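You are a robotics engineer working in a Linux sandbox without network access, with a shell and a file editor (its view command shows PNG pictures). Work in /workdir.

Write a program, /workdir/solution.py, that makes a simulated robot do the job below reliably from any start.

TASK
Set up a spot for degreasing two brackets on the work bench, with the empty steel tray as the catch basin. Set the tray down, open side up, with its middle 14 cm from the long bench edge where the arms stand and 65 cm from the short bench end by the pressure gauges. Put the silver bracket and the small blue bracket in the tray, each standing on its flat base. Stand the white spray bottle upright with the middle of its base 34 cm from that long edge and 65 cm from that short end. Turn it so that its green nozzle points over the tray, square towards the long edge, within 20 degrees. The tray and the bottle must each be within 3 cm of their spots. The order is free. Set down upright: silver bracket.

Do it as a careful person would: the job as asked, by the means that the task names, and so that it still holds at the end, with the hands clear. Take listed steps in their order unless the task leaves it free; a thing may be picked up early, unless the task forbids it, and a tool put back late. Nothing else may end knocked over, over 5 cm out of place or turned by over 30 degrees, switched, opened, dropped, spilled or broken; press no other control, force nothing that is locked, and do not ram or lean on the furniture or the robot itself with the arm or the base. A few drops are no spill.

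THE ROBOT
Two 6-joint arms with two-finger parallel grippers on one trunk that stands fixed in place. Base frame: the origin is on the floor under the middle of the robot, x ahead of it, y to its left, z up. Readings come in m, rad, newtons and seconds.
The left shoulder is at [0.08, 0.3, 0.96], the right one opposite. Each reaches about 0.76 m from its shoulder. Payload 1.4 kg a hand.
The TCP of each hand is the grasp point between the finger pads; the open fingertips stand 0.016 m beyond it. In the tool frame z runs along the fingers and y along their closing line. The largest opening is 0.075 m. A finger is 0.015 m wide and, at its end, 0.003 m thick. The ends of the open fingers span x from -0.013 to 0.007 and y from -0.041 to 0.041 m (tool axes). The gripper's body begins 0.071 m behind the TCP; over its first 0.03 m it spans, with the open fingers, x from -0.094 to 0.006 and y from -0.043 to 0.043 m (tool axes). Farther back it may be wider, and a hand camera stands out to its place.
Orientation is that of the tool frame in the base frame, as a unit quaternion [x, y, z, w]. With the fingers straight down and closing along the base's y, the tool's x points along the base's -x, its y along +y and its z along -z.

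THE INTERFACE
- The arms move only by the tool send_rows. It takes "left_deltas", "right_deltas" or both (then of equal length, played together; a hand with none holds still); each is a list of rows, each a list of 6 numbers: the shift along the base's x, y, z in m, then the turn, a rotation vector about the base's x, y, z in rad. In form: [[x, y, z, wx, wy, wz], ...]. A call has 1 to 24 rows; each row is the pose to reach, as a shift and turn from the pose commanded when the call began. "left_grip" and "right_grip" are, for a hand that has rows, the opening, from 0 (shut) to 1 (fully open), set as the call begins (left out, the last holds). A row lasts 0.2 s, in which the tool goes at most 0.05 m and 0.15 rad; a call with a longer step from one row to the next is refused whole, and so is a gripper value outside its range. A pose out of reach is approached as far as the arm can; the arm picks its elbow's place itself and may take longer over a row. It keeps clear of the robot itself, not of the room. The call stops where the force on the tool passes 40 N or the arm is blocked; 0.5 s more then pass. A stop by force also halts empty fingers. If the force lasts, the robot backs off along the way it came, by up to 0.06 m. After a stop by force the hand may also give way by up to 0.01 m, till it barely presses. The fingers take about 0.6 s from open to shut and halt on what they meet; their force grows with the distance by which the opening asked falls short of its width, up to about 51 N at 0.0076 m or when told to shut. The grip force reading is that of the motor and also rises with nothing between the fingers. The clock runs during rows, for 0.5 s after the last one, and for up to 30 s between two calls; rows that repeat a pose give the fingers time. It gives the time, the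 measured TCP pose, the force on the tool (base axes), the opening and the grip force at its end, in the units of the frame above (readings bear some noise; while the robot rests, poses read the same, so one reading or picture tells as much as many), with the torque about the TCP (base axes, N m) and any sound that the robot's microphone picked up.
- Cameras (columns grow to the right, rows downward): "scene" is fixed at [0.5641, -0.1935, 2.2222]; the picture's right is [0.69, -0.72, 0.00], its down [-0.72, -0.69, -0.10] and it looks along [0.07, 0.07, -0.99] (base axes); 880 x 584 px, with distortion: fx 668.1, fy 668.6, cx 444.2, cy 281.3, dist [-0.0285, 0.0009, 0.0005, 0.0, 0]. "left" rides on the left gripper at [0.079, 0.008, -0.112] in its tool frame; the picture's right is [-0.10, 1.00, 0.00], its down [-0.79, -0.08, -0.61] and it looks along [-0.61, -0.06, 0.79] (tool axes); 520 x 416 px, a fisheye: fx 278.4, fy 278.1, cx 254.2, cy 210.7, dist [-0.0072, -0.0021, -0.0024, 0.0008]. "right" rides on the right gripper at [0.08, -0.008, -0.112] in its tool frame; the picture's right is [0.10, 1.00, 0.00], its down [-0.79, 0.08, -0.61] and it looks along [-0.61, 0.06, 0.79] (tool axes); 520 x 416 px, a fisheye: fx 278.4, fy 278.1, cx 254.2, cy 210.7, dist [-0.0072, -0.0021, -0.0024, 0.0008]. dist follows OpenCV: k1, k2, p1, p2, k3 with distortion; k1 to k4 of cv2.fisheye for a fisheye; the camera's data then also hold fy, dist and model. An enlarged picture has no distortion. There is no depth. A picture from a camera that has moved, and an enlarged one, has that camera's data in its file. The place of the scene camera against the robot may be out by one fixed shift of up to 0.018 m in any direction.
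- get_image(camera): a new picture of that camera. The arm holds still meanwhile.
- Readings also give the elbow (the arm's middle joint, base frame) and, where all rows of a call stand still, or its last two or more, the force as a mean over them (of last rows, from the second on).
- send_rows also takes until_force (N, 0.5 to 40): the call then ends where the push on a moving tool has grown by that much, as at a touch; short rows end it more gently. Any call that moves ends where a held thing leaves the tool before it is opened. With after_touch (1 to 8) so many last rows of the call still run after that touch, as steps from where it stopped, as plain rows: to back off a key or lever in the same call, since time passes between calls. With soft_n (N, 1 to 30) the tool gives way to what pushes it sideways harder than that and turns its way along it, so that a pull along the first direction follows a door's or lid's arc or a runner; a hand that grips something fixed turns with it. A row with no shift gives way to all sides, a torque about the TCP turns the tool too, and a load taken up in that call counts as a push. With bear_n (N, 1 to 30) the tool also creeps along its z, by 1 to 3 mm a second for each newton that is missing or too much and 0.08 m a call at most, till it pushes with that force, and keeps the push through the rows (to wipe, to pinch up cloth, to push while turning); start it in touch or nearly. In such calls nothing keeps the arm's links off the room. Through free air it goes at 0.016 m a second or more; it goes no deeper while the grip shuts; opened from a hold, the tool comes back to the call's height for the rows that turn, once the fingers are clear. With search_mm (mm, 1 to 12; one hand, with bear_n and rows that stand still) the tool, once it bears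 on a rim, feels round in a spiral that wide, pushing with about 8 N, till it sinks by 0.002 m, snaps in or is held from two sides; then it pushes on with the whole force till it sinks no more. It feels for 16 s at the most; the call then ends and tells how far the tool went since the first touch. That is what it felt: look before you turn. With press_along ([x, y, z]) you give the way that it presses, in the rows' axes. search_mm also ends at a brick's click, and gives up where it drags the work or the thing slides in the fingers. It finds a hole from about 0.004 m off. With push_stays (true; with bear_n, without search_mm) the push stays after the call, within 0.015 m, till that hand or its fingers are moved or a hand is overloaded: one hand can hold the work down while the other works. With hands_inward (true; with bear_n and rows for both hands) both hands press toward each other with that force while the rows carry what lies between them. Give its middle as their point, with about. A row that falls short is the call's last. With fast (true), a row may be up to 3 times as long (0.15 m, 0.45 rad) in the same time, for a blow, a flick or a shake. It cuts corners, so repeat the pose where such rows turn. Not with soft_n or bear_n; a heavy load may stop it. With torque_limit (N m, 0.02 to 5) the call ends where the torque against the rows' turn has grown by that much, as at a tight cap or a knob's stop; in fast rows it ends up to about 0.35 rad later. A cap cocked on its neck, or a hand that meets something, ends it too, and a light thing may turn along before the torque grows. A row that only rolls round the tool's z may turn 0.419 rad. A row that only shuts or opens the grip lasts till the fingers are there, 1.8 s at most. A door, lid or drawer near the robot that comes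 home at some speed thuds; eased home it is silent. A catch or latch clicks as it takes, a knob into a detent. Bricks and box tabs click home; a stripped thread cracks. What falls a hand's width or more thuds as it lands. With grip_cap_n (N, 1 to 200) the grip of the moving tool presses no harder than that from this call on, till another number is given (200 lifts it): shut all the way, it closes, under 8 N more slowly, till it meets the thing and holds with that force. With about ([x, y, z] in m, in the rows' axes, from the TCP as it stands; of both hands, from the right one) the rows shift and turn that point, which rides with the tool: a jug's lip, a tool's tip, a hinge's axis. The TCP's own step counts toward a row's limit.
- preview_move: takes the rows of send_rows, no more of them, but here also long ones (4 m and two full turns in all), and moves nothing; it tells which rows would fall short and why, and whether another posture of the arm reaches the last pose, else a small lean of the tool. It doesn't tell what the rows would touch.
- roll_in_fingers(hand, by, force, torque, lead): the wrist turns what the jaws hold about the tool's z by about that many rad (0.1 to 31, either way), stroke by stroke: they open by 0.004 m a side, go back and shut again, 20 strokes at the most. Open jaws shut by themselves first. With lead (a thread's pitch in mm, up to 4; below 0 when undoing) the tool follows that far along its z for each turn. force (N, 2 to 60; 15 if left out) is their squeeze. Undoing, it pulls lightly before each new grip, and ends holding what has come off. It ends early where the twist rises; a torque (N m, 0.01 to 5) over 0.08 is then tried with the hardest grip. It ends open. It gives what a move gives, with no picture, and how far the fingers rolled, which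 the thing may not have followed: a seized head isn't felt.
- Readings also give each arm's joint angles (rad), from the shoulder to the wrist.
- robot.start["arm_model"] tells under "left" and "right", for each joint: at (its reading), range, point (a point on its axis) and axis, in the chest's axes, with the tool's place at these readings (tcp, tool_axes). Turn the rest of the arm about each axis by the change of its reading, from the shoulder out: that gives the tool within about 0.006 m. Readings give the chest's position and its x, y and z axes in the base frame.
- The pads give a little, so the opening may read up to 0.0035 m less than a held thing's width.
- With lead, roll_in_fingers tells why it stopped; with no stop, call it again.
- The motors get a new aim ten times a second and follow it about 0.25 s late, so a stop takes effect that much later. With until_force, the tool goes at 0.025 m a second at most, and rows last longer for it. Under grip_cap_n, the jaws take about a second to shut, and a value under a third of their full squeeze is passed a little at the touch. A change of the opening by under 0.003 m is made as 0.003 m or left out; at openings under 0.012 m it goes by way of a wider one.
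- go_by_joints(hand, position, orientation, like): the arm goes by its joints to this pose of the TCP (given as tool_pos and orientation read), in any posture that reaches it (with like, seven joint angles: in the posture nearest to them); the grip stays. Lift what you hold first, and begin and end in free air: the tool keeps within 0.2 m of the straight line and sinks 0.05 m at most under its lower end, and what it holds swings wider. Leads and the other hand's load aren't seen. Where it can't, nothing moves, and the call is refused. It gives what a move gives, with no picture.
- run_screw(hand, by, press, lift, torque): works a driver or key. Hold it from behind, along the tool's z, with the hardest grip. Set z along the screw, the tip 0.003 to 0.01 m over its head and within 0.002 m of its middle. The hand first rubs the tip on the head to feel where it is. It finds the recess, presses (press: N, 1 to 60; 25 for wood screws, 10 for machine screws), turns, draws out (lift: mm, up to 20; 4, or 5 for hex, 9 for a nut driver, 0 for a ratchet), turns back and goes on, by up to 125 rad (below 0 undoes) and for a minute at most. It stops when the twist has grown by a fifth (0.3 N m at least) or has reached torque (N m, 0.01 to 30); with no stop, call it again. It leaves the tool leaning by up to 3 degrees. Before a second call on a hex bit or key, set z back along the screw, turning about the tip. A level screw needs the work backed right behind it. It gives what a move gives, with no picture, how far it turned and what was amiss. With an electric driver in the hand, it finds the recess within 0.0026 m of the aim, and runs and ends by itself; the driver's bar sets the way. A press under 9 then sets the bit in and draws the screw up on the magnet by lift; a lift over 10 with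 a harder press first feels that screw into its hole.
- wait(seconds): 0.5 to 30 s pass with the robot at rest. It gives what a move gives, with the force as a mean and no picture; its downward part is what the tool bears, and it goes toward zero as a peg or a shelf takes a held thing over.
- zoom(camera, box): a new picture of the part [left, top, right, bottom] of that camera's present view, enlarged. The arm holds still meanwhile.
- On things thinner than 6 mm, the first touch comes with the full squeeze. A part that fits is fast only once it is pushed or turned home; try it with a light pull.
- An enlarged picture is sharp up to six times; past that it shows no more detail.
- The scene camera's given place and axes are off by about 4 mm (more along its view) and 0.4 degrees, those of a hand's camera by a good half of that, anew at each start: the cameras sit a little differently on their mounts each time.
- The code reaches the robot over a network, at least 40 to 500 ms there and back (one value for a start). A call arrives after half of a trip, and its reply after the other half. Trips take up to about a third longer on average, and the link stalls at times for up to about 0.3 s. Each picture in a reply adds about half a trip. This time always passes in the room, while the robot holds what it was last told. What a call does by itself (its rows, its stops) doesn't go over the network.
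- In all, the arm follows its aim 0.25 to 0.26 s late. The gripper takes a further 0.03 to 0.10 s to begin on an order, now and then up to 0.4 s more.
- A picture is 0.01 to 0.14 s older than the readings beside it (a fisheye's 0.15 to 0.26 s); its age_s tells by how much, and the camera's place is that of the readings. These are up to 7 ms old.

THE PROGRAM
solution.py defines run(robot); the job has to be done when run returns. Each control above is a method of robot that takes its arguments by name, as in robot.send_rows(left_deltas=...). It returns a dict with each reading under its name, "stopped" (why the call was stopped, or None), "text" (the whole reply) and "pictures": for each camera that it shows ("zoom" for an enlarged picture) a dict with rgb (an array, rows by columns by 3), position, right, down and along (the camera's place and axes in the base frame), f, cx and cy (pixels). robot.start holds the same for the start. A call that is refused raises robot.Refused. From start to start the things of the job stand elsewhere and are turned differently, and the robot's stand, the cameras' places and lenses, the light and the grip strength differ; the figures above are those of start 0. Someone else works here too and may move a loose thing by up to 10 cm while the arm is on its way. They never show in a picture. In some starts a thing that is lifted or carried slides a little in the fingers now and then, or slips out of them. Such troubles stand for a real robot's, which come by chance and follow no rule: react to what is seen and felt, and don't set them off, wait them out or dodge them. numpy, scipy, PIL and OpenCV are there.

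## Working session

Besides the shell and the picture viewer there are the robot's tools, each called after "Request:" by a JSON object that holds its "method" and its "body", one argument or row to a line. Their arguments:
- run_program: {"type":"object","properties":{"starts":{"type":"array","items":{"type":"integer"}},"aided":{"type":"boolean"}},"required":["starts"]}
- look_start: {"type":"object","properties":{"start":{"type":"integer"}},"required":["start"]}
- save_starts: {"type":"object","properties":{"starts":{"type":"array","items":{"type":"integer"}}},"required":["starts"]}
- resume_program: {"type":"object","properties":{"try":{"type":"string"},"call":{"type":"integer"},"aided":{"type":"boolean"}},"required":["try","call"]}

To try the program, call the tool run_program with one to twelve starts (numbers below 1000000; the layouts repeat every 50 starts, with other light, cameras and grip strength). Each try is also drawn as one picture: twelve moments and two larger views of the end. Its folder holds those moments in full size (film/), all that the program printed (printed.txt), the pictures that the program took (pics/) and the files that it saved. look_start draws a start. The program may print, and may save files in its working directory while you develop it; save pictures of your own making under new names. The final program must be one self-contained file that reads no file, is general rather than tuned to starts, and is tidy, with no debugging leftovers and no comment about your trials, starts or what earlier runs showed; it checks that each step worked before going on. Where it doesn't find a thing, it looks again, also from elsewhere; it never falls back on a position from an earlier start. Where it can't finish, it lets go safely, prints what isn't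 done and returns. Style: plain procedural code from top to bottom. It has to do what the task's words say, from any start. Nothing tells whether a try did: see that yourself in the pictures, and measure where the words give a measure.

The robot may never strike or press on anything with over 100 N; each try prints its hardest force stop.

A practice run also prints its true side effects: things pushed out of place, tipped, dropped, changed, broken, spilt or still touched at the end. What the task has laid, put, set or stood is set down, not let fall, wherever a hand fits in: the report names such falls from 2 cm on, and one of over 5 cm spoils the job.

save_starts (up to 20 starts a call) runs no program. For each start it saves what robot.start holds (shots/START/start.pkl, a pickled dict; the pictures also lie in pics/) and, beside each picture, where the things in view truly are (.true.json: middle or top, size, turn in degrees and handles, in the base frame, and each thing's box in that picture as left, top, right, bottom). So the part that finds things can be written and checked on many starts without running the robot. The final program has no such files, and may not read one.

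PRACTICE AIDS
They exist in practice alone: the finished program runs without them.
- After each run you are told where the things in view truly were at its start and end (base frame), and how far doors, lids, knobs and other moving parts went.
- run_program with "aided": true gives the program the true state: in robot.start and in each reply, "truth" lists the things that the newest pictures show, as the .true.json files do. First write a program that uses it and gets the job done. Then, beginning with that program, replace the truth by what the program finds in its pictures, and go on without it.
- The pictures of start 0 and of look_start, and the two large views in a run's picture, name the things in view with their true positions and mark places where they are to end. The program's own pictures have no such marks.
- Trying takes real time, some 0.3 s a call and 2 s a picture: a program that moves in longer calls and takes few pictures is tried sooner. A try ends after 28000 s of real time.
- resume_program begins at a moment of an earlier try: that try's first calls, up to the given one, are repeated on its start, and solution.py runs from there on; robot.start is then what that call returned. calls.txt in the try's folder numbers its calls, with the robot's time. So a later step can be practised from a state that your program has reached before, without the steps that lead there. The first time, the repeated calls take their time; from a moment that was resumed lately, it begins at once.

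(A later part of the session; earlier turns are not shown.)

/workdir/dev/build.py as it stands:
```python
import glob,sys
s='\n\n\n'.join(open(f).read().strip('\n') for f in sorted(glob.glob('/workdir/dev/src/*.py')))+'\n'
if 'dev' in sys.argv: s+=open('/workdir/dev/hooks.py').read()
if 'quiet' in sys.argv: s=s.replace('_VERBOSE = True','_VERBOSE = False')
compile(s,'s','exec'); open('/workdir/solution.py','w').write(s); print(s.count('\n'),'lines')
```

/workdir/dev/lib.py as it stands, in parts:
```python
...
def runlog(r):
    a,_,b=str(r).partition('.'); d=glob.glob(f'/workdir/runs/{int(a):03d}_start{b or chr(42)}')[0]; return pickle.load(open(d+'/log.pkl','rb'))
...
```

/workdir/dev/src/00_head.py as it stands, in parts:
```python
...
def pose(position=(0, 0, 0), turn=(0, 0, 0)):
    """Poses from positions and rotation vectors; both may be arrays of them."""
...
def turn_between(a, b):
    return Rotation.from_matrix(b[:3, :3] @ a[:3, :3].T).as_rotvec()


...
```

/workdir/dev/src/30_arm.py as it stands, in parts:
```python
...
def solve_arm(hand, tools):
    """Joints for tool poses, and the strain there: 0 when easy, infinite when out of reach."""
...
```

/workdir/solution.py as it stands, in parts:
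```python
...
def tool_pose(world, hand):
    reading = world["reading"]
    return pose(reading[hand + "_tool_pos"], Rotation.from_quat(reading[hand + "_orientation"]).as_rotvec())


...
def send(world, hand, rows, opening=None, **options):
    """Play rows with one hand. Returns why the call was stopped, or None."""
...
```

View /workdir/dev/a.jpg

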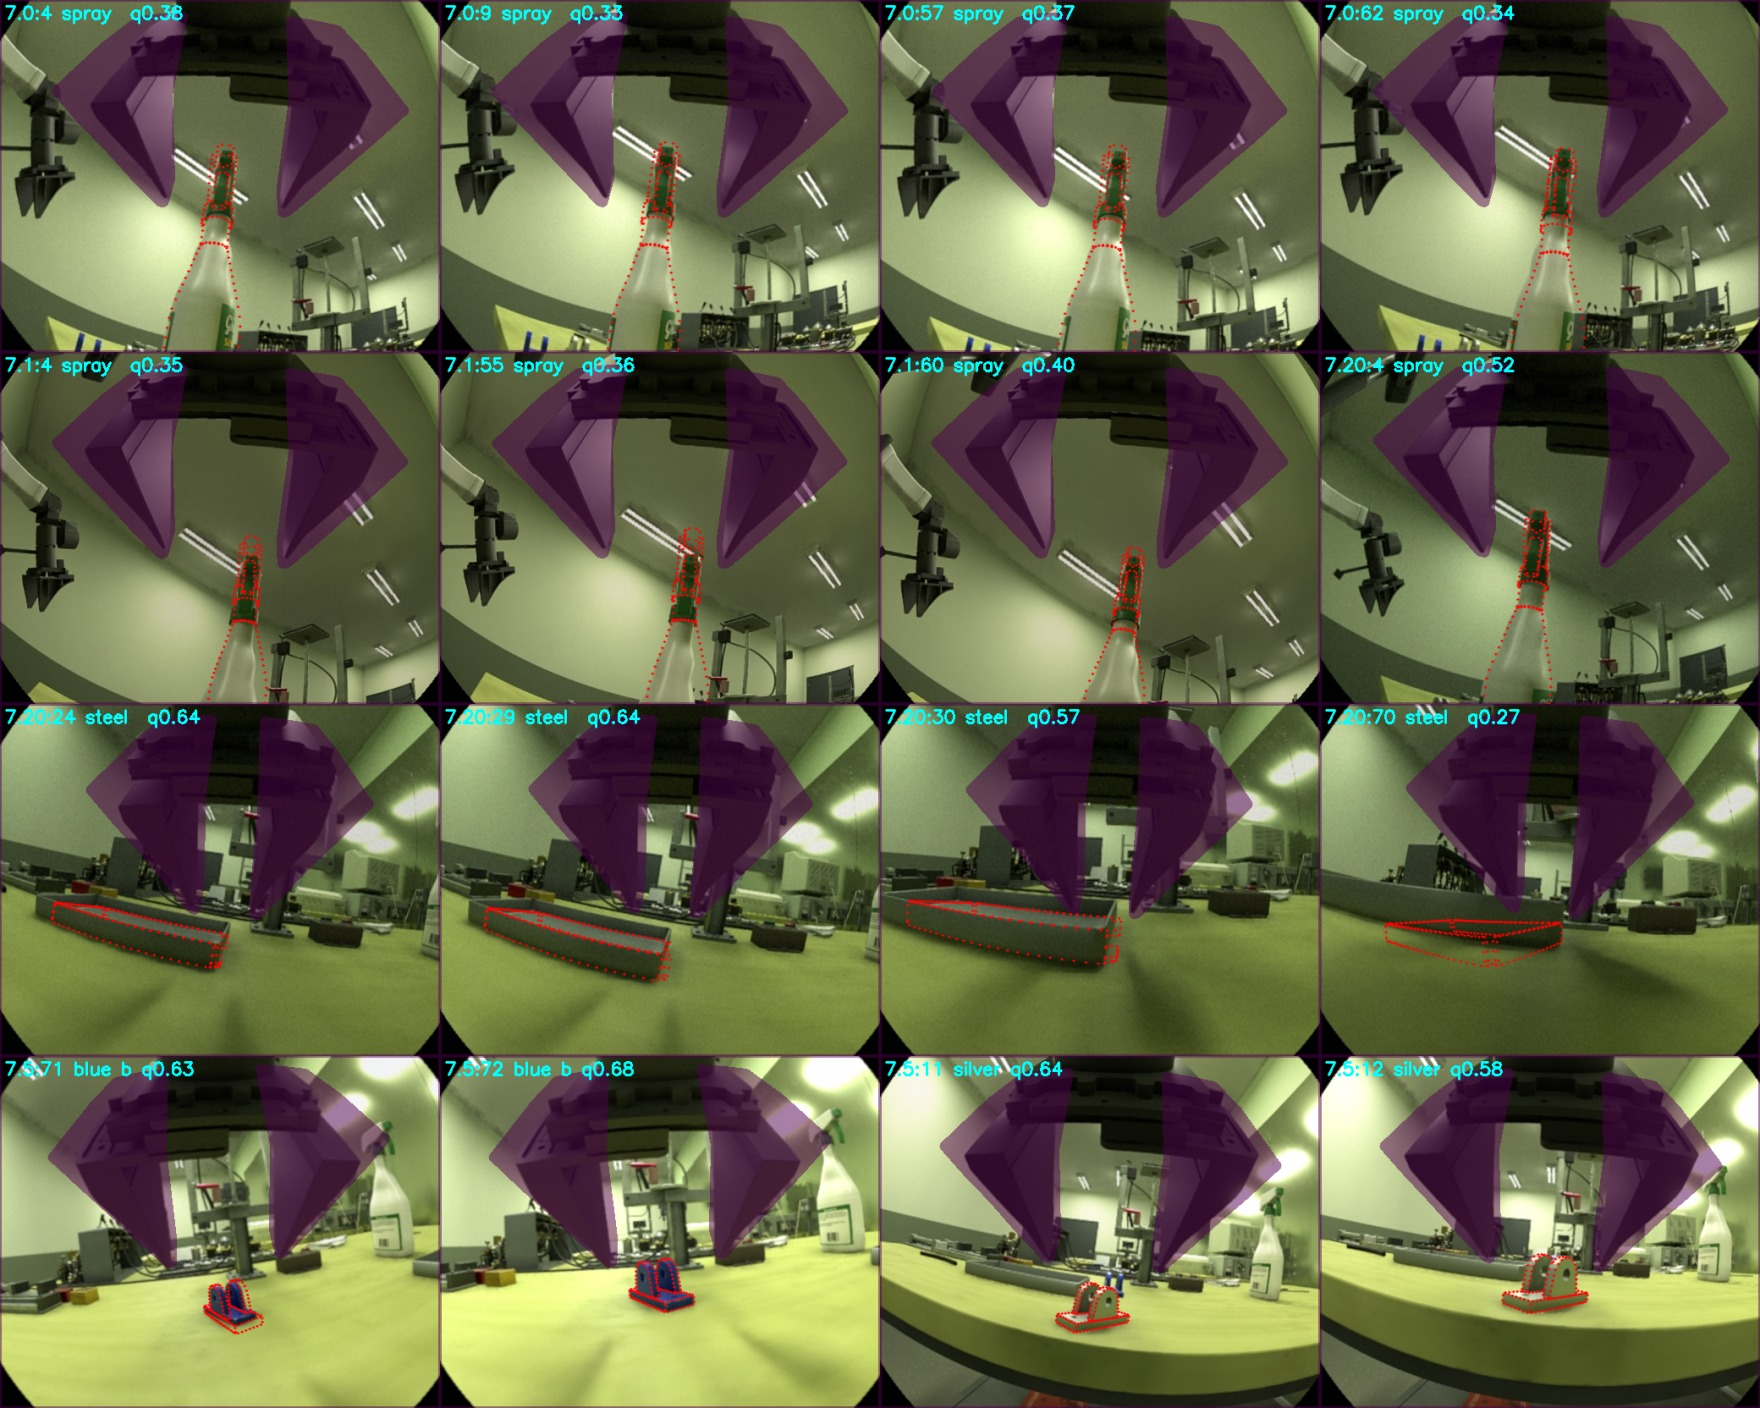

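```bash
cd /workdir/dev; cat > t_j.py <<'E'
from lib import *
L=runlog(sys.argv[1]); h=sys.argv[2]; a,b=int(sys.argv[3]),int(sys.argv[4]); cmd=None
for n,(k,kw,r) in enumerate(L['calls'],1):
    if k!='send_rows' or h+'_deltas' not in kw: continue
    P=pose(r[h+'_tool_pos'],Rotation.from_quat(r[h+'_orientation']).as_rotvec()); d=np.array(kw[h+'_deltas'][-1])
    if cmd is None or r['stopped']: cmd=P.copy()
    else: cmd[:3,3]+=d[:3]; cmd[:3,:3]=Rotation.from_rotvec(d[3:]).as_matrix()@cmd[:3,:3]
    if a<=n<=b: print(n,'lag',((cmd-P)[:3,3]*1000).round(),np.degrees(turn_between(P,cmd)).round(1),'pitch',np.degrees(np.arccos(-P[2,2])).round(1),'z',r[h+'_tool_pos'][2],'dq',np.degrees(solve_arm(h,cmd)[0]-solve_arm(h,P)[0]).round(1),'F',r[h+'_contact_force'],'T',r[h+'_ft_torque'])
E
python t_j.py 7.5 right 17 31; python t_j.py 7.20 right 17 26;  python t_j.py 6 right 16 23; python t_j.py 7.5 right 48 66; python t_j.py 7.5 left 81 102
```

```text
17 lag [ 3.  5. -3.] [-0.9  0.4 -0.1] pitch 107.0 z 1.0997 dq [ 0.5  0.5 -1.2  1.8 -0.4 -0.9] F [-4.9, -3.0, -0.3] T [0.06, -0.06, 0.04]
18 lag [ 1.  5. -3.] [-0.8  0.1  0.2] pitch 106.2 z 1.0955 dq [ 0.4  0.6 -0.9  1.1 -0.  -0.8] F [-3.9, -2.7, -0.1] T [0.05, -0.03, 0.03]
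19 lag [ 1.  4. -1.] [-0.8  0.1  0.2] pitch 106.2 z 1.0943 dq [ 0.4  0.3 -0.9  1.3  0.  -0.8] F [-3.8, -3.1, -0.4] T [0.03, -0.06, 0.03]
20 lag [-1.  4. 13.] [-0.2 -0.9 -0.2] pitch 105.1 z 1.0959 dq [ 0.6 -1.1 -1.2  2.  -0.6 -0.8] F [-2.9, -1.9, -3.4] T [0.1, -0.15, 0.02]
21 lag [-4.  3. 26.] [ 1.3 -3.1 -0.2] pitch 103.6 z 1.0969 dq [ 0.7 -1.6 -1.2 -0.4 -0.8 -0.5] F [-0.4, -2.2, -6.8] T [0.04, -0.19, 0.05]
22 lag [-7.  3. 39.] [ 2.7 -5.4 -0.1] pitch 103.5 z 1.0973 dq [ 0.8 -1.9 -1.1 -3.  -0.9 -0.2] F [-0.1, -0.1, -4.5] T [-0.02, -0.19, -0.01]
23 lag [-9.  3. 52.] [ 4.  -7.8  0.2] pitch 103.7 z 1.098 dq [ 0.8 -2.  -1.4 -5.3 -0.6 -0. ] F [1.0, -1.4, -4.7] T [-0.08, -0.15, 0.03]
24 lag [-12.   2.  63.] [  5.2 -10.1   0.5] pitch 103.8 z 1.0985 dq [ 0.8 -2.1 -1.8 -7.6 -0.4  0.1] F [0.5, -1.2, -4.8] T [-0.17, 0.04, -0.07]
25 lag [-5. -7. 76.] [  3.3 -12.6  -1.8] pitch 104.6 z 1.0981 dq [-0.  -2.1 -3.1 -7.3 -1.3 -1.6] F [-6.7, -2.0, -6.8] T [0.06, -0.01, 0.0]
26 lag [-10.  -7.  86.] [  1.8 -13.9  -1.5] pitch 104.7 z 1.0997 dq [-0.1 -2.4 -3.3 -8.  -0.8 -1.7] F [-5.8, -0.8, -8.9] T [0.17, 0.01, 0.04]
27 lag [-16.  -4.  96.] [  0.9 -14.9  -1.3] pitch 104.8 z 1.1008 dq [ 0.1 -2.4 -3.7 -8.8 -0.9 -1.5] F [-11.3, -0.7, -7.6] T [0.12, -0.09, 0.06]
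28 lag [0. 0. 0.] [0. 0. 0.] pitch 105.2 z 1.0978 dq [0. 0. 0. 0. 0. 0.] F [0.0, -0.7, -1.2] T [0.06, 0.03, 0.1]
30 lag [ 0.  0. -0.] [-0.   0.1  0.2] pitch 105.3 z 1.0979 dq [-0.  -0.   0.   0.1  0.2  0. ] F [3.3, 1.4, 0.5] T [-0.03, 0.02, -0.02]
31 lag [-2.  3.  5.] [-0.1 -0.6 -0.1] pitch 104.6 z 1.0743 dq [ 0.4 -0.6  0.5 -0.5 -0.4 -0.2] F [8.1, 0.1, -0.8] T [0.02, 0.06, 0.05]
17 lag [1. 2. 5.] [-0.5 -0.9 -0.2] pitch 94.7 z 1.1084 dq [ 0.6 -0.2 -0.8  0.8 -0.7 -0.9] F [-3.6, -1.5, -1.4] T [0.01, 0.07, 0.03]
18 lag [-1.  1.  5.] [-0.6 -0.7 -0.2] pitch 94.9 z 1.1082 dq [ 0.6 -0.6 -0.8  1.4 -0.6 -1. ] F [-3.4, -2.5, 0.0] T [-0.02, -0.09, -0.02]
19 lag [-3.  1. 19.] [ 0.6 -2.4  1. ] pitch 93.0 z 1.1096 dq [-0.1 -1.1 -1.8  0.4  1.1  0.1] F [0.7, -0.2, -4.1] T [0.04, -0.32, -0.01]
20 lag [-5.  3. 33.] [ 1.8 -5.   1.6] pitch 92.3 z 1.1104 dq [-0.1 -1.6 -1.9 -2.4  1.6  1.1] F [-0.3, 0.6, -2.0] T [-0.02, -0.16, -0.11]
21 lag [-5.  2. 46.] [ 2.1 -8.4  1. ] pitch 92.5 z 1.1111 dq [ 0.1 -2.  -2.2 -4.9  0.9  0.6] F [0.2, 0.0, -5.7] T [-0.11, -0.27, -0.08]
22 lag [-4.  0. 59.] [  2.4 -11.7   0.5] pitch 92.5 z 1.1116 dq [ 0.1 -2.2 -2.5 -7.2  0.4 -0. ] F [-0.5, 0.0, -5.0] T [-0.05, -0.1, -0.04]
23 lag [-4. -1. 68.] [  2.5 -14.1   0. ] pitch 93.2 z 1.1147 dq [ 0.  -2.3 -2.9 -8.7  0.1 -0.6] F [-2.0, -0.3, -8.8] T [-0.03, 0.05, -0.02]
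24 lag [0. 0. 0.] [0. 0. 0.] pitch 92.2 z 1.1092 dq [0. 0. 0. 0. 0. 0.] F [-0.7, -1.2, -0.2] T [-0.03, 0.04, 0.07]
26 lag [-0.  0. -0.] [0. 0. 0.] pitch 92.2 z 1.1093 dq [ 0. -0.  0. -0. -0. -0.] F [-0.2, -0.6, -0.5] T [-0.06, 0.02, 0.04]
16 lag [-1.  1. -1.] [-0.7  0.5 -0.1] pitch 100.0 z 1.1054 dq [ 0.3 -0.2 -0.5  1.5 -0.3 -0.3] F [-4.7, -3.5, -2.8] T [0.1, -0.11, 0.0]
17 lag [-1.  1. -1.] [-0.5  0.4 -0.3] pitch 99.8 z 1.1057 dq [ 0.3 -0.3 -0.1  1.1 -0.6 -0.3] F [-2.2, -2.1, 0.3] T [-0.03, 0.03, 0.0]
18 lag [-1. -0. 14.] [ 0.6 -0.8 -0.3] pitch 98.2 z 1.1067 dq [ 0.2 -1.1 -1.2  1.4 -0.5 -0.2] F [-0.5, -0.7, -3.4] T [0.1, -0.16, 0.03]
19 lag [  1. -11.  30.] [ 0.  -4.3 -2.3] pitch 96.5 z 1.1061 dq [-0.5 -0.8 -1.3 -2.5 -1.5 -1.8] F [-8.5, -2.9, -4.2] T [0.34, -0.07, 0.09]
20 lag [ -2. -12.  41.] [ 0.5 -6.6 -2.3] pitch 97.5 z 1.1066 dq [-0.5 -1.4 -0.6 -5.1 -1.4 -2.2] F [-5.6, -2.3, -3.0] T [0.26, 0.23, 0.11]
21 lag [ -2. -11.  29.] [ 0.3 -5.  -2.1] pitch 99.1 z 1.1058 dq [-0.5 -1.  -0.  -4.5 -1.2 -1.8] F [0.6, 0.3, 0.9] T [0.23, 0.21, 0.11]
22 lag [-3. -6. 16.] [ 0.4 -2.  -0.9] pitch 102.2 z 1.1183 dq [-0.3 -1.2  0.  -1.  -0.5 -0.5] F [-0.2, 0.8, -1.5] T [0.01, 0.15, 0.06]
23 lag [-6. -2.  6.] [ 0.2 -0.5 -0.4] pitch 103.6 z 1.1021 dq [ 0.3 -1.4  0.8  0.  -0.7 -0.3] F [3.9, 1.6, 0.5] T [0.01, 0.09, 0.06]
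48 lag [ -1.  -1. -13.] [-0.4  1.4  0.1] pitch 56.2 z 0.9181 dq [-0.3  1.1 -0.1  0.5  0.8  0.4] F [4.3, 6.1, 3.1] T [-0.08, 0.22, -0.01]
49 lag [ 3.  2. -4.] [0.6 0.5 0.1] pitch 55.2 z 0.9254 dq [-0.3  1.2 -1.5  0.4  0.8  0.3] F [-7.4, -8.8, -3.2] T [0.03, -0.07, -0.02]
50 lag [ 3.  1. -4.] [0.6 0.2 0.2] pitch 55.9 z 0.9344 dq [-0.3  0.7 -0.4 -0.7  0.7  0. ] F [-9.8, -11.1, -3.2] T [0.08, -0.04, -0.04]
51 lag [ 5.  0. 10.] [ 1.5 -0.8  0.3] pitch 55.2 z 0.9197 dq [-0.6 -0.6 -0.7 -0.3  1.2 -0.1] F [5.8, 5.2, -0.4] T [-0.08, 0.04, -0.08]
52 lag [ 5. -1.  7.] [ 0.8 -1.5  0.5] pitch 55.5 z 0.9375 dq [-0.5 -0.4  0.3 -1.7  1.  -0.5] F [4.6, 3.2, -0.6] T [-0.01, 0.06, -0.05]
53 lag [ 4. -0.  8.] [ 0.1 -1.4  0.5] pitch 56.4 z 0.9326 dq [-0.3 -0.4 -0.4 -0.6  0.7 -0.5] F [5.6, 0.9, -0.5] T [0.0, 0.09, -0.02]
54 lag [ 5. -1. -1.] [-0.1 -0.3  0.4] pitch 57.3 z 0.9431 dq [-0.1  1.1 -1.1 -0.2  0.3 -0.3] F [-4.9, 2.2, -2.4] T [-0.04, -0.1, -0.04]
55 lag [ 4. -1. -1.] [-0.2  0.1  0.7] pitch 56.6 z 0.9345 dq [ 0.   1.1 -1.5  0.7  0.4 -0.6] F [-3.8, 2.6, -2.3] T [-0.02, -0.06, -0.06]
56 lag [ 3. -1. -1.] [-0.1 -0.1  0.6] pitch 55.9 z 0.9341 dq [-0.1  0.8 -0.8  0.1  0.4 -0.5] F [2.7, -0.6, 0.2] T [0.02, 0.17, -0.1]
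58 lag [ 2. -1. -8.] [-0.   0.2  0.5] pitch 56.2 z 0.9323 dq [-0.1  1.4 -0.4 -0.5  0.4 -0.5] F [0.6, -0.7, 1.6] T [-0.01, 0.06, -0.02]
59 lag [ 2. -1. -6.] [-0.2  0.   0.6] pitch 56.1 z 0.924 dq [-0.   1.1 -0.3 -0.6  0.4 -0.6] F [-0.7, 0.6, 1.6] T [0.03, 0.09, -0.04]
60 lag [  1.  -0. -11.] [0.2 0.9 0.4] pitch 56.8 z 0.9215 dq [-0.   1.6 -0.4 -0.1  0.3 -0.4] F [-0.6, 0.2, 2.5] T [0.03, 0.09, -0.09]
61 lag [ -3.   1. -17.] [0.5 2.  0.4] pitch 57.8 z 0.9202 dq [ 0.   1.7 -0.1  0.5  0.2 -0.4] F [-0.6, 0.3, 2.6] T [0.01, 0.09, -0.08]
62 lag [ -5.   2. -24.] [0.8 3.  0.2] pitch 58.8 z 0.9202 dq [-0.   2.2  0.1  0.9  0.  -0.5] F [-0.8, 0.1, 4.9] T [0.01, 0.23, -0.06]
63 lag [ -8.   3. -30.] [1.  4.1 0. ] pitch 59.9 z 0.9201 dq [ 0.1  2.7  0.4  1.4 -0.4 -0.5] F [-0.5, 0.5, 5.0] T [0.03, 0.24, -0.08]
65 lag [ -8.   2. -21.] [ 1.   4.1 -0.1] pitch 59.9 z 0.9206 dq [-0.   1.7 -0.6  3.3 -0.4 -0.4] F [-3.3, 1.7, 0.0] T [0.01, -0.04, 0.0]
66 lag [ -5.   1. -17.] [ 0.7  3.1 -0.1] pitch 58.9 z 0.9167 dq [ 0.1  1.6 -0.5  2.2 -0.4 -0.3] F [-3.2, 2.2, 1.2] T [-0.03, -0.09, -0.03]
81 lag [-10.  -1. -15.] [-0.4  3.5  0.1] pitch 49.2 z 0.9105 dq [-0.   0.6  0.2  2.7  0.1 -0.1] F [3.0, 0.5, 2.2] T [-0.01, -0.07, 0.01]
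82 lag [-11.  -1. -15.] [-0.4  3.5  0.3] pitch 49.3 z 0.9107 dq [ 0.   0.6  0.3  2.6  0.2 -0.1] F [-0.5, -0.2, 1.7] T [0.06, -0.21, -0.01]
83 lag [-2. -1. -4.] [-0.3  1.  -0.8] pitch 46.7 z 0.9152 dq [ 0.1  0.7 -1.   1.4 -0.7  0.5] F [-7.5, -1.7, -1.8] T [0.11, -0.22, 0.11]
84 lag [ 5. -0.  7.] [-0.3 -1.7 -0.9] pitch 46.6 z 0.9157 dq [ 0.2  0.1 -0.9 -0.7 -1.1  0.4] F [-15.9, -1.9, -4.3] T [0.15, -0.12, 0.08]
85 lag [10.  0. 16.] [-0.5 -3.5 -0.5] pitch 47.4 z 0.918 dq [ 0.2 -0.6 -0.3 -2.6 -1.2 -0.2] F [-6.3, -0.1, -3.0] T [0.12, 0.07, 0.01]
86 lag [10.  1. 23.] [-0.8 -4.   0.1] pitch 48.7 z 0.92 dq [ 0.3 -1.  -0.7 -2.3 -1.  -0.9] F [10.5, 1.5, -0.7] T [0.13, 0.14, -0.08]
87 lag [ 9.  1. 28.] [-0.7 -4.1  0.2] pitch 49.2 z 0.921 dq [ 0.2 -1.6 -0.9 -1.8 -0.8 -1. ] F [-3.6, -1.0, -5.0] T [0.19, -0.01, 0.0]
88 lag [ 8. -2. 24.] [-0.6 -4.   0.2] pitch 49.4 z 0.9314 dq [-0.1 -1.8 -0.2 -2.1 -0.4 -1.1] F [5.7, 0.8, -2.3] T [0.14, 0.12, -0.07]
89 lag [12. -6. 18.] [-1.4 -3.2  0.3] pitch 50.1 z 0.9323 dq [-0.3 -0.1 -1.9 -1.3 -0.  -1.1] F [-5.4, 1.1, -2.7] T [0.19, 0.01, -0.06]
90 lag [10. -6. 16.] [-2.1 -2.8  0.4] pitch 49.6 z 0.9289 dq [ 0.  -0.2 -1.4 -1.6 -0.2 -0.8] F [-5.9, 3.1, -2.7] T [0.16, -0.05, -0.08]
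91 lag [ 8. -9. 16.] [-2.5 -2.7  0.6] pitch 49.3 z 0.9268 dq [-0.2 -0.2 -1.3 -1.8  0.2 -1.1] F [-0.5, 1.7, -2.5] T [0.13, -0.03, -0.13]
92 lag [ 6. -9. 16.] [-2.7 -2.6  0.5] pitch 49.3 z 0.9268 dq [-0.3 -0.5 -0.7 -2.   0.1 -1.2] F [4.6, -3.6, -0.2] T [0.27, 0.08, 0.02]
94 lag [ 8. -9. 13.] [-2.9 -2.9  0.7] pitch 49.1 z 0.9209 dq [-0.3 -0.3 -0.4 -2.7  0.2 -1.3] F [0.7, -0.4, -0.3] T [0.25, 0.07, 0.0]
95 lag [ 9. -9. 14.] [-3.  -3.1  0.6] pitch 48.9 z 0.9135 dq [-0.2 -0.2 -0.6 -2.9  0.1 -1.2] F [0.7, -1.3, 0.3] T [0.26, 0.12, -0.03]
96 lag [ 7. -9.  9.] [-2.6 -2.5  0.5] pitch 49.5 z 0.9113 dq [-0.2  0.  -0.4 -2.7  0.1 -1.1] F [1.1, -0.7, 1.0] T [0.27, 0.18, -0.03]
97 lag [ 4. -6.  2.] [-1.8 -1.3  0.6] pitch 50.7 z 0.9117 dq [-0.2  0.4 -0.  -2.   0.1 -1.2] F [2.5, -1.4, 2.2] T [0.25, 0.28, -0.09]
98 lag [ 2. -4. -6.] [-1.3 -0.4  0.5] pitch 51.6 z 0.912 dq [-0.2  0.6  0.6 -1.8 -0.1 -1.2] F [2.9, -1.6, 3.2] T [0.25, 0.32, -0.08]
99 lag [ -2.  -2. -13.] [-0.4  0.9  0.5] pitch 53.0 z 0.9124 dq [-0.2  1.   0.6 -0.7 -0.1 -1.2] F [3.1, -3.4, 4.1] T [0.23, 0.44, -0.1]
101 lag [-2. -2. -3.] [-0.4  0.9  0.4] pitch 53.0 z 0.9128 dq [-0.1  0.6 -0.8  1.1 -0.2 -1. ] F [0.5, 0.6, 0.4] T [0.12, 0.07, -0.08]
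102 lag [-1. -1. -3.] [-0.   0.7 -0.1] pitch 52.9 z 0.9122 dq [-0.   0.6 -0.8  1.  -0.3 -0.3] F [0.0, 2.3, 0.4] T [-0.02, -0.14, -0.03]
```

```bash
cd /workdir/dev; python build.py; cat >> ../solution.py <<'E'

def run(robot):
    np.set_printoptions(precision=1, suppress=True)
    world = {"robot": robot, "reading": robot.start}
    h = "right"; P0 = tool_pose(world, h); cmd = P0.copy(); side = P0[:3, 1] * np.sign(np.cross(P0[:3, 1], P0[:3, 2])[2])
    def go(dz, dp, n=4, dxy=(0, 0)):
        nonlocal cmd
        d = np.r_[dxy, dz, side * np.radians(dp)]
        s = send(world, h, np.outer(np.linspace(1 / n, 1, n), d)); P = tool_pose(world, h)
        cmd[:3, 3] += d[:3]; cmd[:3, :3] = Rotation.from_rotvec(d[3:]).as_matrix() @ cmd[:3, :3]
        t = [t for t in world["reading"]["truth"] if t["name"] == "spray bottle"]
        print(dz, dp, "lag", (cmd - P)[:3, 3] * 1000, np.degrees(turn_between(P, cmd)), "rise", round((P - P0)[2, 3] * 1000), "pitch", round(np.degrees(np.arccos(-P[2, 2])), 1), world["reading"]["right_contact_force"], t and (t[0]["foot_top_z"][0], t[0]["tilt"]), s and s[:60])
        if s: cmd = P.copy()
    go(0.04, 6); go(0.03, 4); go(0.015, 0); go(0.015, 0); go(0, 0, 10); go(0, 2); go(0, 0, 8, (0.1, -0.06)); go(0.01, 0); go(0, 0, 8, (0.1, -0.06)); go(0.015, 0); go(0, 0, 8, (0.06, -0.06)); go(0.015, 0); go(0.015, 0); go(0, 2); go(0, 2); go(0, 2)
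E
```

```text
1253 lines
```

Request:
{"method": "resume_program", "body": {
  "try": "007_start20",
  "call": 18,
  "aided": true
}}

```text
start 20: the program ran to its end; ended at 56 s after 16 calls; force stops 0; side effects: spray is still touched; picture: runs/008_start20/film.png
truly, at the start (base frame, m): steel parts tray middle [0.619, 0.156, 0.911], turned -90.0 degrees; work bench front top [0.46, -0.13, 0.9], turned -90.0 degrees; plain bracket middle [0.451, 0.241, 0.919], turned 110.0 degrees; parts tray top [0.619, 0.156, 0.903], turned -90.0 degrees; small blue bracket middle [0.58, -0.021, 0.919], turned 7.0 degrees; spray bottle middle [0.405, -0.122, 1.035], turned 50.0 degrees; work bench top [0.85, -0.48, 0.9], turned -90.0 degrees; hose offcut middle [0.593, 0.43, 0.905], turned -90.0 degrees; spray bottle trigger middle [0.382, -0.15, 1.125], turned to -0.0 degrees (shut 0.0, open 20.0)
truly, at the end (base frame, m): steel parts tray middle [0.619, 0.156, 0.911], turned -90.0 degrees; work bench front top [0.46, -0.13, 0.9], turned -90.0 degrees; plain bracket middle [0.451, 0.241, 0.919], turned 110.0 degrees; parts tray top [0.619, 0.156, 0.903], turned -90.0 degrees; small blue bracket middle [0.58, -0.021, 0.919], turned 7.0 degrees; spray bottle middle [0.678, -0.285, 1.071], turned 49.0 degrees; work bench top [0.85, -0.48, 0.9], turned -90.0 degrees; spray bottle trigger middle [0.67, -0.332, 1.156], turned to -0.0 degrees (shut 0.0, open 20.0); air vent button middle [0.766, -0.138, 0.938], slid to -0.0 (shut 0.0, open 0.003); air start button middle [0.766, -0.098, 0.938], slid to -0.0 (shut 0.0, open 0.003); lift platen middle [0.785, -0.009, 1.181], slid to 0.1 (shut 0.0, open 0.1); black test plate middle [0.785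, -0.009, 1.216], turned -88.0 degrees; hose offcut middle [0.593, 0.43, 0.905], turned -90.0 degrees; white rag middle [1.026, -0.353, 0.912], its own corners [[0.966, -0.317, 0.903], [0.964, -0.327, 0.908], [0.952, -0.341, 0.909], [0.964, -0.318, 0.921]], 29% lying open; spanner middle [0.87, -0.6, 0.904], turned -90.0 degrees
truly, parts that move: spray bottle trigger turns from 0 (shut) to 20 (open) degrees: -0 at the start, -0 to -0 on the way, -0 at the end; air vent button slides from 0 (shut) to 3 (open) mm: -0 at the start, -0 to -0 on the way, -0 at the end; air start button slides from 0 (shut) to 3 (open) mm: -0 at the start, -0 to -0 on the way, -0 at the end; lift platen slides from 0 (shut) to 100 (open) mm: 100 at the start, 100 to 100 on the way, 100 at the end
0.04 6 lag [-2.7  0.9 37.6] [ 2.9 -6.3  0.9] rise 2 pitch 94.5 [-2.2, -0.7, -4.6] (0.899, 3) None
0.03 4 lag [-3.2 -1.7 64.6] [  3.7 -12.    0.1] rise 5 pitch 94.2 [0.1, -1.6, -7.9] (0.9, 7) None
0.015 0 lag [-6.5 -2.3 66.9] [  3.6 -12.    0.2] rise 18 pitch 94.2 [0.0, -0.7, -11.6] (0.912, 7) None
0.015 0 lag [-8.7 -2.8 69.2] [  3.7 -12.3   0.2] rise 31 pitch 94.0 [0.5, -0.6, -11.1] (0.924, 7) None
0 0 lag [-8.7 -2.8 68.8] [  3.7 -12.3   0.2] rise 31 pitch 94.0 [0.9, -0.9, -11.5] (0.925, 7) None
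0 2 lag [-7.8 -1.9 96.8] [  6.3 -19.3   0.1] rise 3 pitch 89.3 [-0.4, -0.3, -0.3] (0.896, 12) stopped in row 4 (right hand): the arm was blocked; the comm
0 0 lag [ 3.5 -3.7  3.1] [-2.3 -1.  -0.2] rise 0 pitch 90.3 [-9.0, 1.0, -6.1] (0.896, 14) None
0.01 0 lag [ 1.9 -2.8 12.6] [-1.9 -1.8  0.1] rise 1 pitch 89.5 [-4.1, 0.7, -9.3] (0.896, 15) None
0 0 lag [-2.4 -2.9 13.7] [-2.9 -1.6  0.3] rise 0 pitch 90.4 [-8.3, 1.7, -9.0] (0.896, 15) None
0.015 0 lag [-4.3 -2.  18. ] [-2.9 -2.3  0.4] rise 10 pitch 89.9 [-1.3, 0.6, -7.7] (0.906, 16) None
0 0 lag [-8.7  0.6 20.4] [-3.2 -1.1  0.9] rise 8 pitch 90.9 [-6.4, 3.0, -9.1] (0.905, 15) None
0.015 0 lag [-10.1   0.9  19.3] [-3.2 -1.   0.8] rise 24 pitch 90.9 [-10.3, 2.7, -11.6] (0.921, 15) None
0.015 0 lag [-10.7   1.   21.1] [-3.2 -1.2  0.8] rise 37 pitch 90.9 [-9.0, 3.5, -11.0] (0.934, 15) None
0 2 lag [-13.3   1.2  21. ] [-3.2 -1.7  0.7] rise 37 pitch 92.5 [6.1, -0.4, -4.6] (0.935, 16) None
0 2 lag [-13.9   0.8  24.1] [-3.3 -2.2  0.3] rise 34 pitch 94.2 [1.8, -0.3, -7.1] (0.932, 16) None
0 2 lag [-13.6   0.1  23.5] [-3.1 -2.2 -0. ] rise 35 pitch 96.1 [4.0, -0.2, -5.3] (0.931, 16) None
```

```bash
cd /workdir/dev; ls; wc -l src/*.py; cat src/00_head.py src/10_shapes.py
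```

```text
a.jpg
a.png
b.jpg
build.py
col.py
common.py
ed.py
edges.py
grid.py
hooks.py
kin.py
lib.py
p1.txt
p2.txt
pnp.py
sheet.py
sheet0.jpg
sheet10.jpg
sheet20.jpg
sheet30.jpg
show.py
src
survey.py
t_b.py
t_c.py
t_dims.py
t_j.py
t_plan.py
t_r.py
t_scene.py
   72 src/00_head.py
  108 src/10_shapes.py
  281 src/20_vision.py
  137 src/30_arm.py
  304 src/40_plan.py
  100 src/50_move.py
  116 src/60_look.py
  135 src/70_job.py
 1253 total
"""Set up a degreasing spot: tray and spray bottle on their spots, both brackets in the tray.

The program repeats one cycle until the pictures show the job done: survey the bench from
above, choose the next thing, plan a grasp and a low carry, home in on the thing with the
hand camera, carry it and set it down by touch. Poses are 4x4 matrices in the base frame.
"""
import cv2
import numpy as np
from scipy.ndimage import map_coordinates
from scipy.spatial import ConvexHull, cKDTree
from scipy.spatial.transform import Rotation, Slerp

# The bench, and the spots as (distance from the long edge, distance from the gauge end).
BENCH_TOP, BENCH_DEPTH, BENCH_LENGTH = 0.90, 0.966, 1.63
TRAY_SPOT, BOTTLE_SPOT = (0.14, 0.65), (0.34, 0.65)
TRAY_FLOOR = 0.004

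BOTTLE, TRAY, SILVER, BLUE = "spray bottle", "steel tray", "silver bracket", "blue bracket"
BRACKETS = (SILVER, BLUE)
HANDS = ("left", "right")


# ---------------------------------------------------------------- poses

def pose(position=(0, 0, 0), turn=(0, 0, 0)):
    """Poses from positions and rotation vectors; both may be arrays of them."""
    position, turn = np.broadcast_arrays(np.asarray(position, float), np.asarray(turn, float))
    out = np.zeros(position.shape[:-1] + (4, 4))
    out[..., :3, :3] = Rotation.from_rotvec(turn.reshape(-1, 3).copy()).as_matrix().reshape(out[..., :3, :3].shape)
    out[..., :3, 3] = position
    out[..., 3, 3] = 1
    return out


def vector(x, y, z):
    return np.stack(np.broadcast_arrays(x, y, z), -1).astype(float)


def standing(x, y, yaw, height=0.0):
    """Poses of a thing standing upright on the bench, or at a height above it."""
    return pose(vector(x, y, BENCH_TOP + height), vector(0, 0, yaw))


def yaw_of(poses):
    return np.arctan2(poses[..., 1, 0], poses[..., 0, 0])


def wrap(angle, period=2 * np.pi):
    return (angle + period / 2) % period - period / 2


def apply(poses, points):
    return points @ np.swapaxes(poses[..., :3, :3], -1, -2) + poses[..., None, :3, 3]


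def turn_between(a, b):
    return Rotation.from_matrix(b[:3, :3] @ a[:3, :3].T).as_rotvec()


def apart(a, b):
    """Level distance between the places of two poses."""
    return np.linalg.norm(a[..., :2, 3] - b[..., :2, 3], axis=-1)


def grid(*axes):
    return np.stack(np.meshgrid(*axes, indexing="ij"), -1).reshape(-1, len(axes))


def ramp(value, zero_at, one_at):
    return np.clip((value - zero_at) / (one_at - zero_at), 0, 1)


# ---------------------------------------------------------------- the shapes of the things

def block(x, y, z):
    return grid(x, y, z).astype(float)


def oval(half_x, half_y, z, squareness=2.0, count=20):
    angle = (np.arange(count) + 0.5) * 2 * np.pi / count
    c, s = np.cos(angle), np.sin(angle)
    radius = (abs(c) ** squareness + abs(s) ** squareness) ** (-1 / squareness)
    return vector(half_x * radius * c, half_y * radius * s, z)


def slab(outline, y_from, y_to):
    """An outline in the x-z plane, drawn out along y."""
    return np.array([(x, y, z) for x, z in outline for y in (y_from, y_to)])


def make_shape(parts, spacing):
    """Convex parts as face planes, and points along their edges with the two faces that meet there."""
    planes, points, tangents, faces = [], [], [], []
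    for corners in parts:
        hull = ConvexHull(corners)
        planes.append(np.unique(hull.equations.round(5), axis=0))
        for face, others in enumerate(hull.neighbors):
            for opposite, other in enumerate(others):
                normals = hull.equations[[face, other], :3]
                if other < face or normals[0] @ normals[1] > 0.9999:
                    continue
                a, b = corners[np.delete(hull.simplices[face], opposite)]
                length = np.linalg.norm(b - a)
                count = int(length / spacing + 0.6)
                for share in (np.arange(count) + 0.5) / max(count, 1):
                    points.append(a + share * (b - a))
                    tangents.append((b - a) / length)
                    faces.append(normals)
    return {"parts": parts, "planes": planes, "points": np.array(points),
            "tangents": np.array(tangents), "faces": np.array(faces)}


def bracket_shape(colour):
    """A plate along x with two ears. Probes are (points, colour map, weight)."""
    arc = np.radians(np.arange(10, 171, 20))
    ear = [(-0.0168, 0.008), (0.0168, 0.008)] + list(zip(0.014 * np.cos(arc), 0.024 + 0.014 * np.sin(arc)))
    shape = make_shape([block((-0.035, 0.035), (-0.014, 0.014), (0, 0.008)),
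                        slab(ear, -0.014, -0.008), slab(ear, 0.008, 0.014)], 0.004)
    pads = block((-0.031, -0.021, 0.021, 0.031), (-0.009, 0.009), (0.008,))
    ears = block((-0.006, 0.006), (-0.011, 0.0, 0.011), (0.02,))
    shape["probes"] = [(pads, colour, 0.7), (ears, colour, 0.3),
                       (oval(0.044, 0.024, 0.006, 5), colour, -0.8)]
    shape["holes"] = np.array([(-0.026, 0, 0.008), (0.026, 0, 0.008)])
    shape["boxes"] = [((-0.035, -0.014, 0), (0.035, 0.014, 0.008)), ((-0.016, -0.014, 0), (0.016, 0.014, 0.038))]
    shape.update(radius=0.038, height=0.038, period=np.pi, step=0.004)
    return shape


def tray_shape():
    """A floor, long along x, and four walls."""
    high = (0, 0.022)
    walls = [block((-0.093, 0.093), (side * 0.0585, side * 0.0625), high) for side in (-1, 1)]
    walls += [block((side * 0.096, side * 0.1), (-0.055, 0.055), high) for side in (-1, 1)]
    shape = make_shape(walls + [block((-0.097, 0.097), (-0.059, 0.059), (0, TRAY_FLOOR))], 0.008)
    floor = block(np.linspace(-0.07, 0.07, 4), (-0.035, 0, 0.035), (0.012,))
    shape["probes"] = [(floor, "pale", 0.4), (oval(0.091, 0.054, 0.018, 8, 28), "thing", 0.6),
                       (oval(0.111, 0.074, 0.012, 8, 28), "thing", -0.8)]
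    shape["boxes"] = [((-0.1, y, 0), (0.1, y + 0.005, 0.022)) for y in (-0.0625, 0.0575)]
    shape["boxes"] += [((x, -0.0625, 0), (x + 0.005, 0.0625, 0.022)) for x in (-0.1, 0.095)]
    shape.update(radius=0.118, height=0.022, period=np.pi, step=0.008)
    return shape


def bottle_shape():
    """Body, neck, collar, head, nozzle and trigger; the nozzle points along x."""
    body = np.vstack([oval(0.049, 0.026, 0, 2.6), oval(0.0525, 0.029, 0.006, 2.6), oval(0.0525, 0.029, 0.105, 2.6),
                      oval(0.047, 0.026, 0.122, 2.4), oval(0.0135, 0.0135, 0.18)])
    neck = np.vstack([oval(0.0135, 0.0135, z) for z in (0.179, 0.209)])
    collar = np.vstack([oval(0.016, 0.016, z) for z in (0.208, 0.228)])
    head = slab([(0.045, 0.27), (-0.027, 0.267), (-0.034, 0.259), (-0.04, 0.238), (0.012, 0.24), (0.045, 0.25)],
                -0.013, 0.013)
    nozzle = block((0.045, 0.059), (-0.008, 0.008), (0.253, 0.269))
    trigger = slab([(0.031, 0.247), (0.04, 0.247), (0.047, 0.218), (0.044, 0.202), (0.038, 0.202)], -0.006, 0.006)
    shape = make_shape([body, neck, collar, head, nozzle, trigger], 0.008)
    top = block(np.linspace(-0.028, 0.038, 5), (-0.007, 0.007), (0.262,))
    inside = np.vstack([oval(0.043, 0.02, z, 2.6, 8) for z in (0.01, 0.105)] + [oval(0.016, 0.011, 0.15, 2, 4)])
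    around = np.vstack([oval(0.066, 0.042, z, 2.6, 12) for z in (0.01, 0.1)] + [oval(0.072, 0.028, 0.26, 4, 12)])
    green = np.array([(0.052, 0, 0.261), (0.052, 0, 0.266), (0, 0, 0.218)])
    shape["probes"] = [(top, "pale", 0.3), (inside, "thing", 0.4), (green, "green", 0.4), (around, "thing", -0.5)]
    shape["boxes"] = [((-0.0525, -0.029, 0), (0.0525, 0.029, 0.125)), ((-0.042, -0.024, 0.125), (0.042, 0.024, 0.15)),
                      ((-0.028, -0.019, 0.15), (0.028, 0.019, 0.172)), ((-0.016, -0.016, 0.172), (0.016, 0.016, 0.23)),
                      ((-0.041, -0.013, 0.226), (0.059, 0.013, 0.27)), ((0.031, -0.006, 0.2), (0.047, 0.006, 0.23))]
    shape.update(radius=0.06, height=0.27, period=2 * np.pi, step=0.008)
    return shape


SHAPES = {BOTTLE: bottle_shape(), TRAY: tray_shape(), SILVER: bracket_shape("pale"), BLUE: bracket_shape("blue")}
BENCH_SHAPE = make_shape([block((0, BENCH_DEPTH), (0, BENCH_LENGTH), (-0.001, 0))], 0.015)
LONG_EDGES = dict(BENCH_SHAPE, **{key: BENCH_SHAPE[key][abs(BENCH_SHAPE["tangents"][:, 1]) > 0.9]
                                  for key in ("points", "tangents", "faces")})


def finger_outline(side, opening):
    """Corners of one finger in the tool frame, as two convex parts."""
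    sections = [(0.016, -0.013, 0.003), (-0.035, -0.04, 0.021), (-0.071, -0.094, 0.037)]
    rings = [block((back, 0.007), (side * opening / 2, side * (opening / 2 + thick)), (z,))
             for z, back, thick in sections]
    return [np.vstack(rings[:2]), np.vstack(rings[1:])]
```

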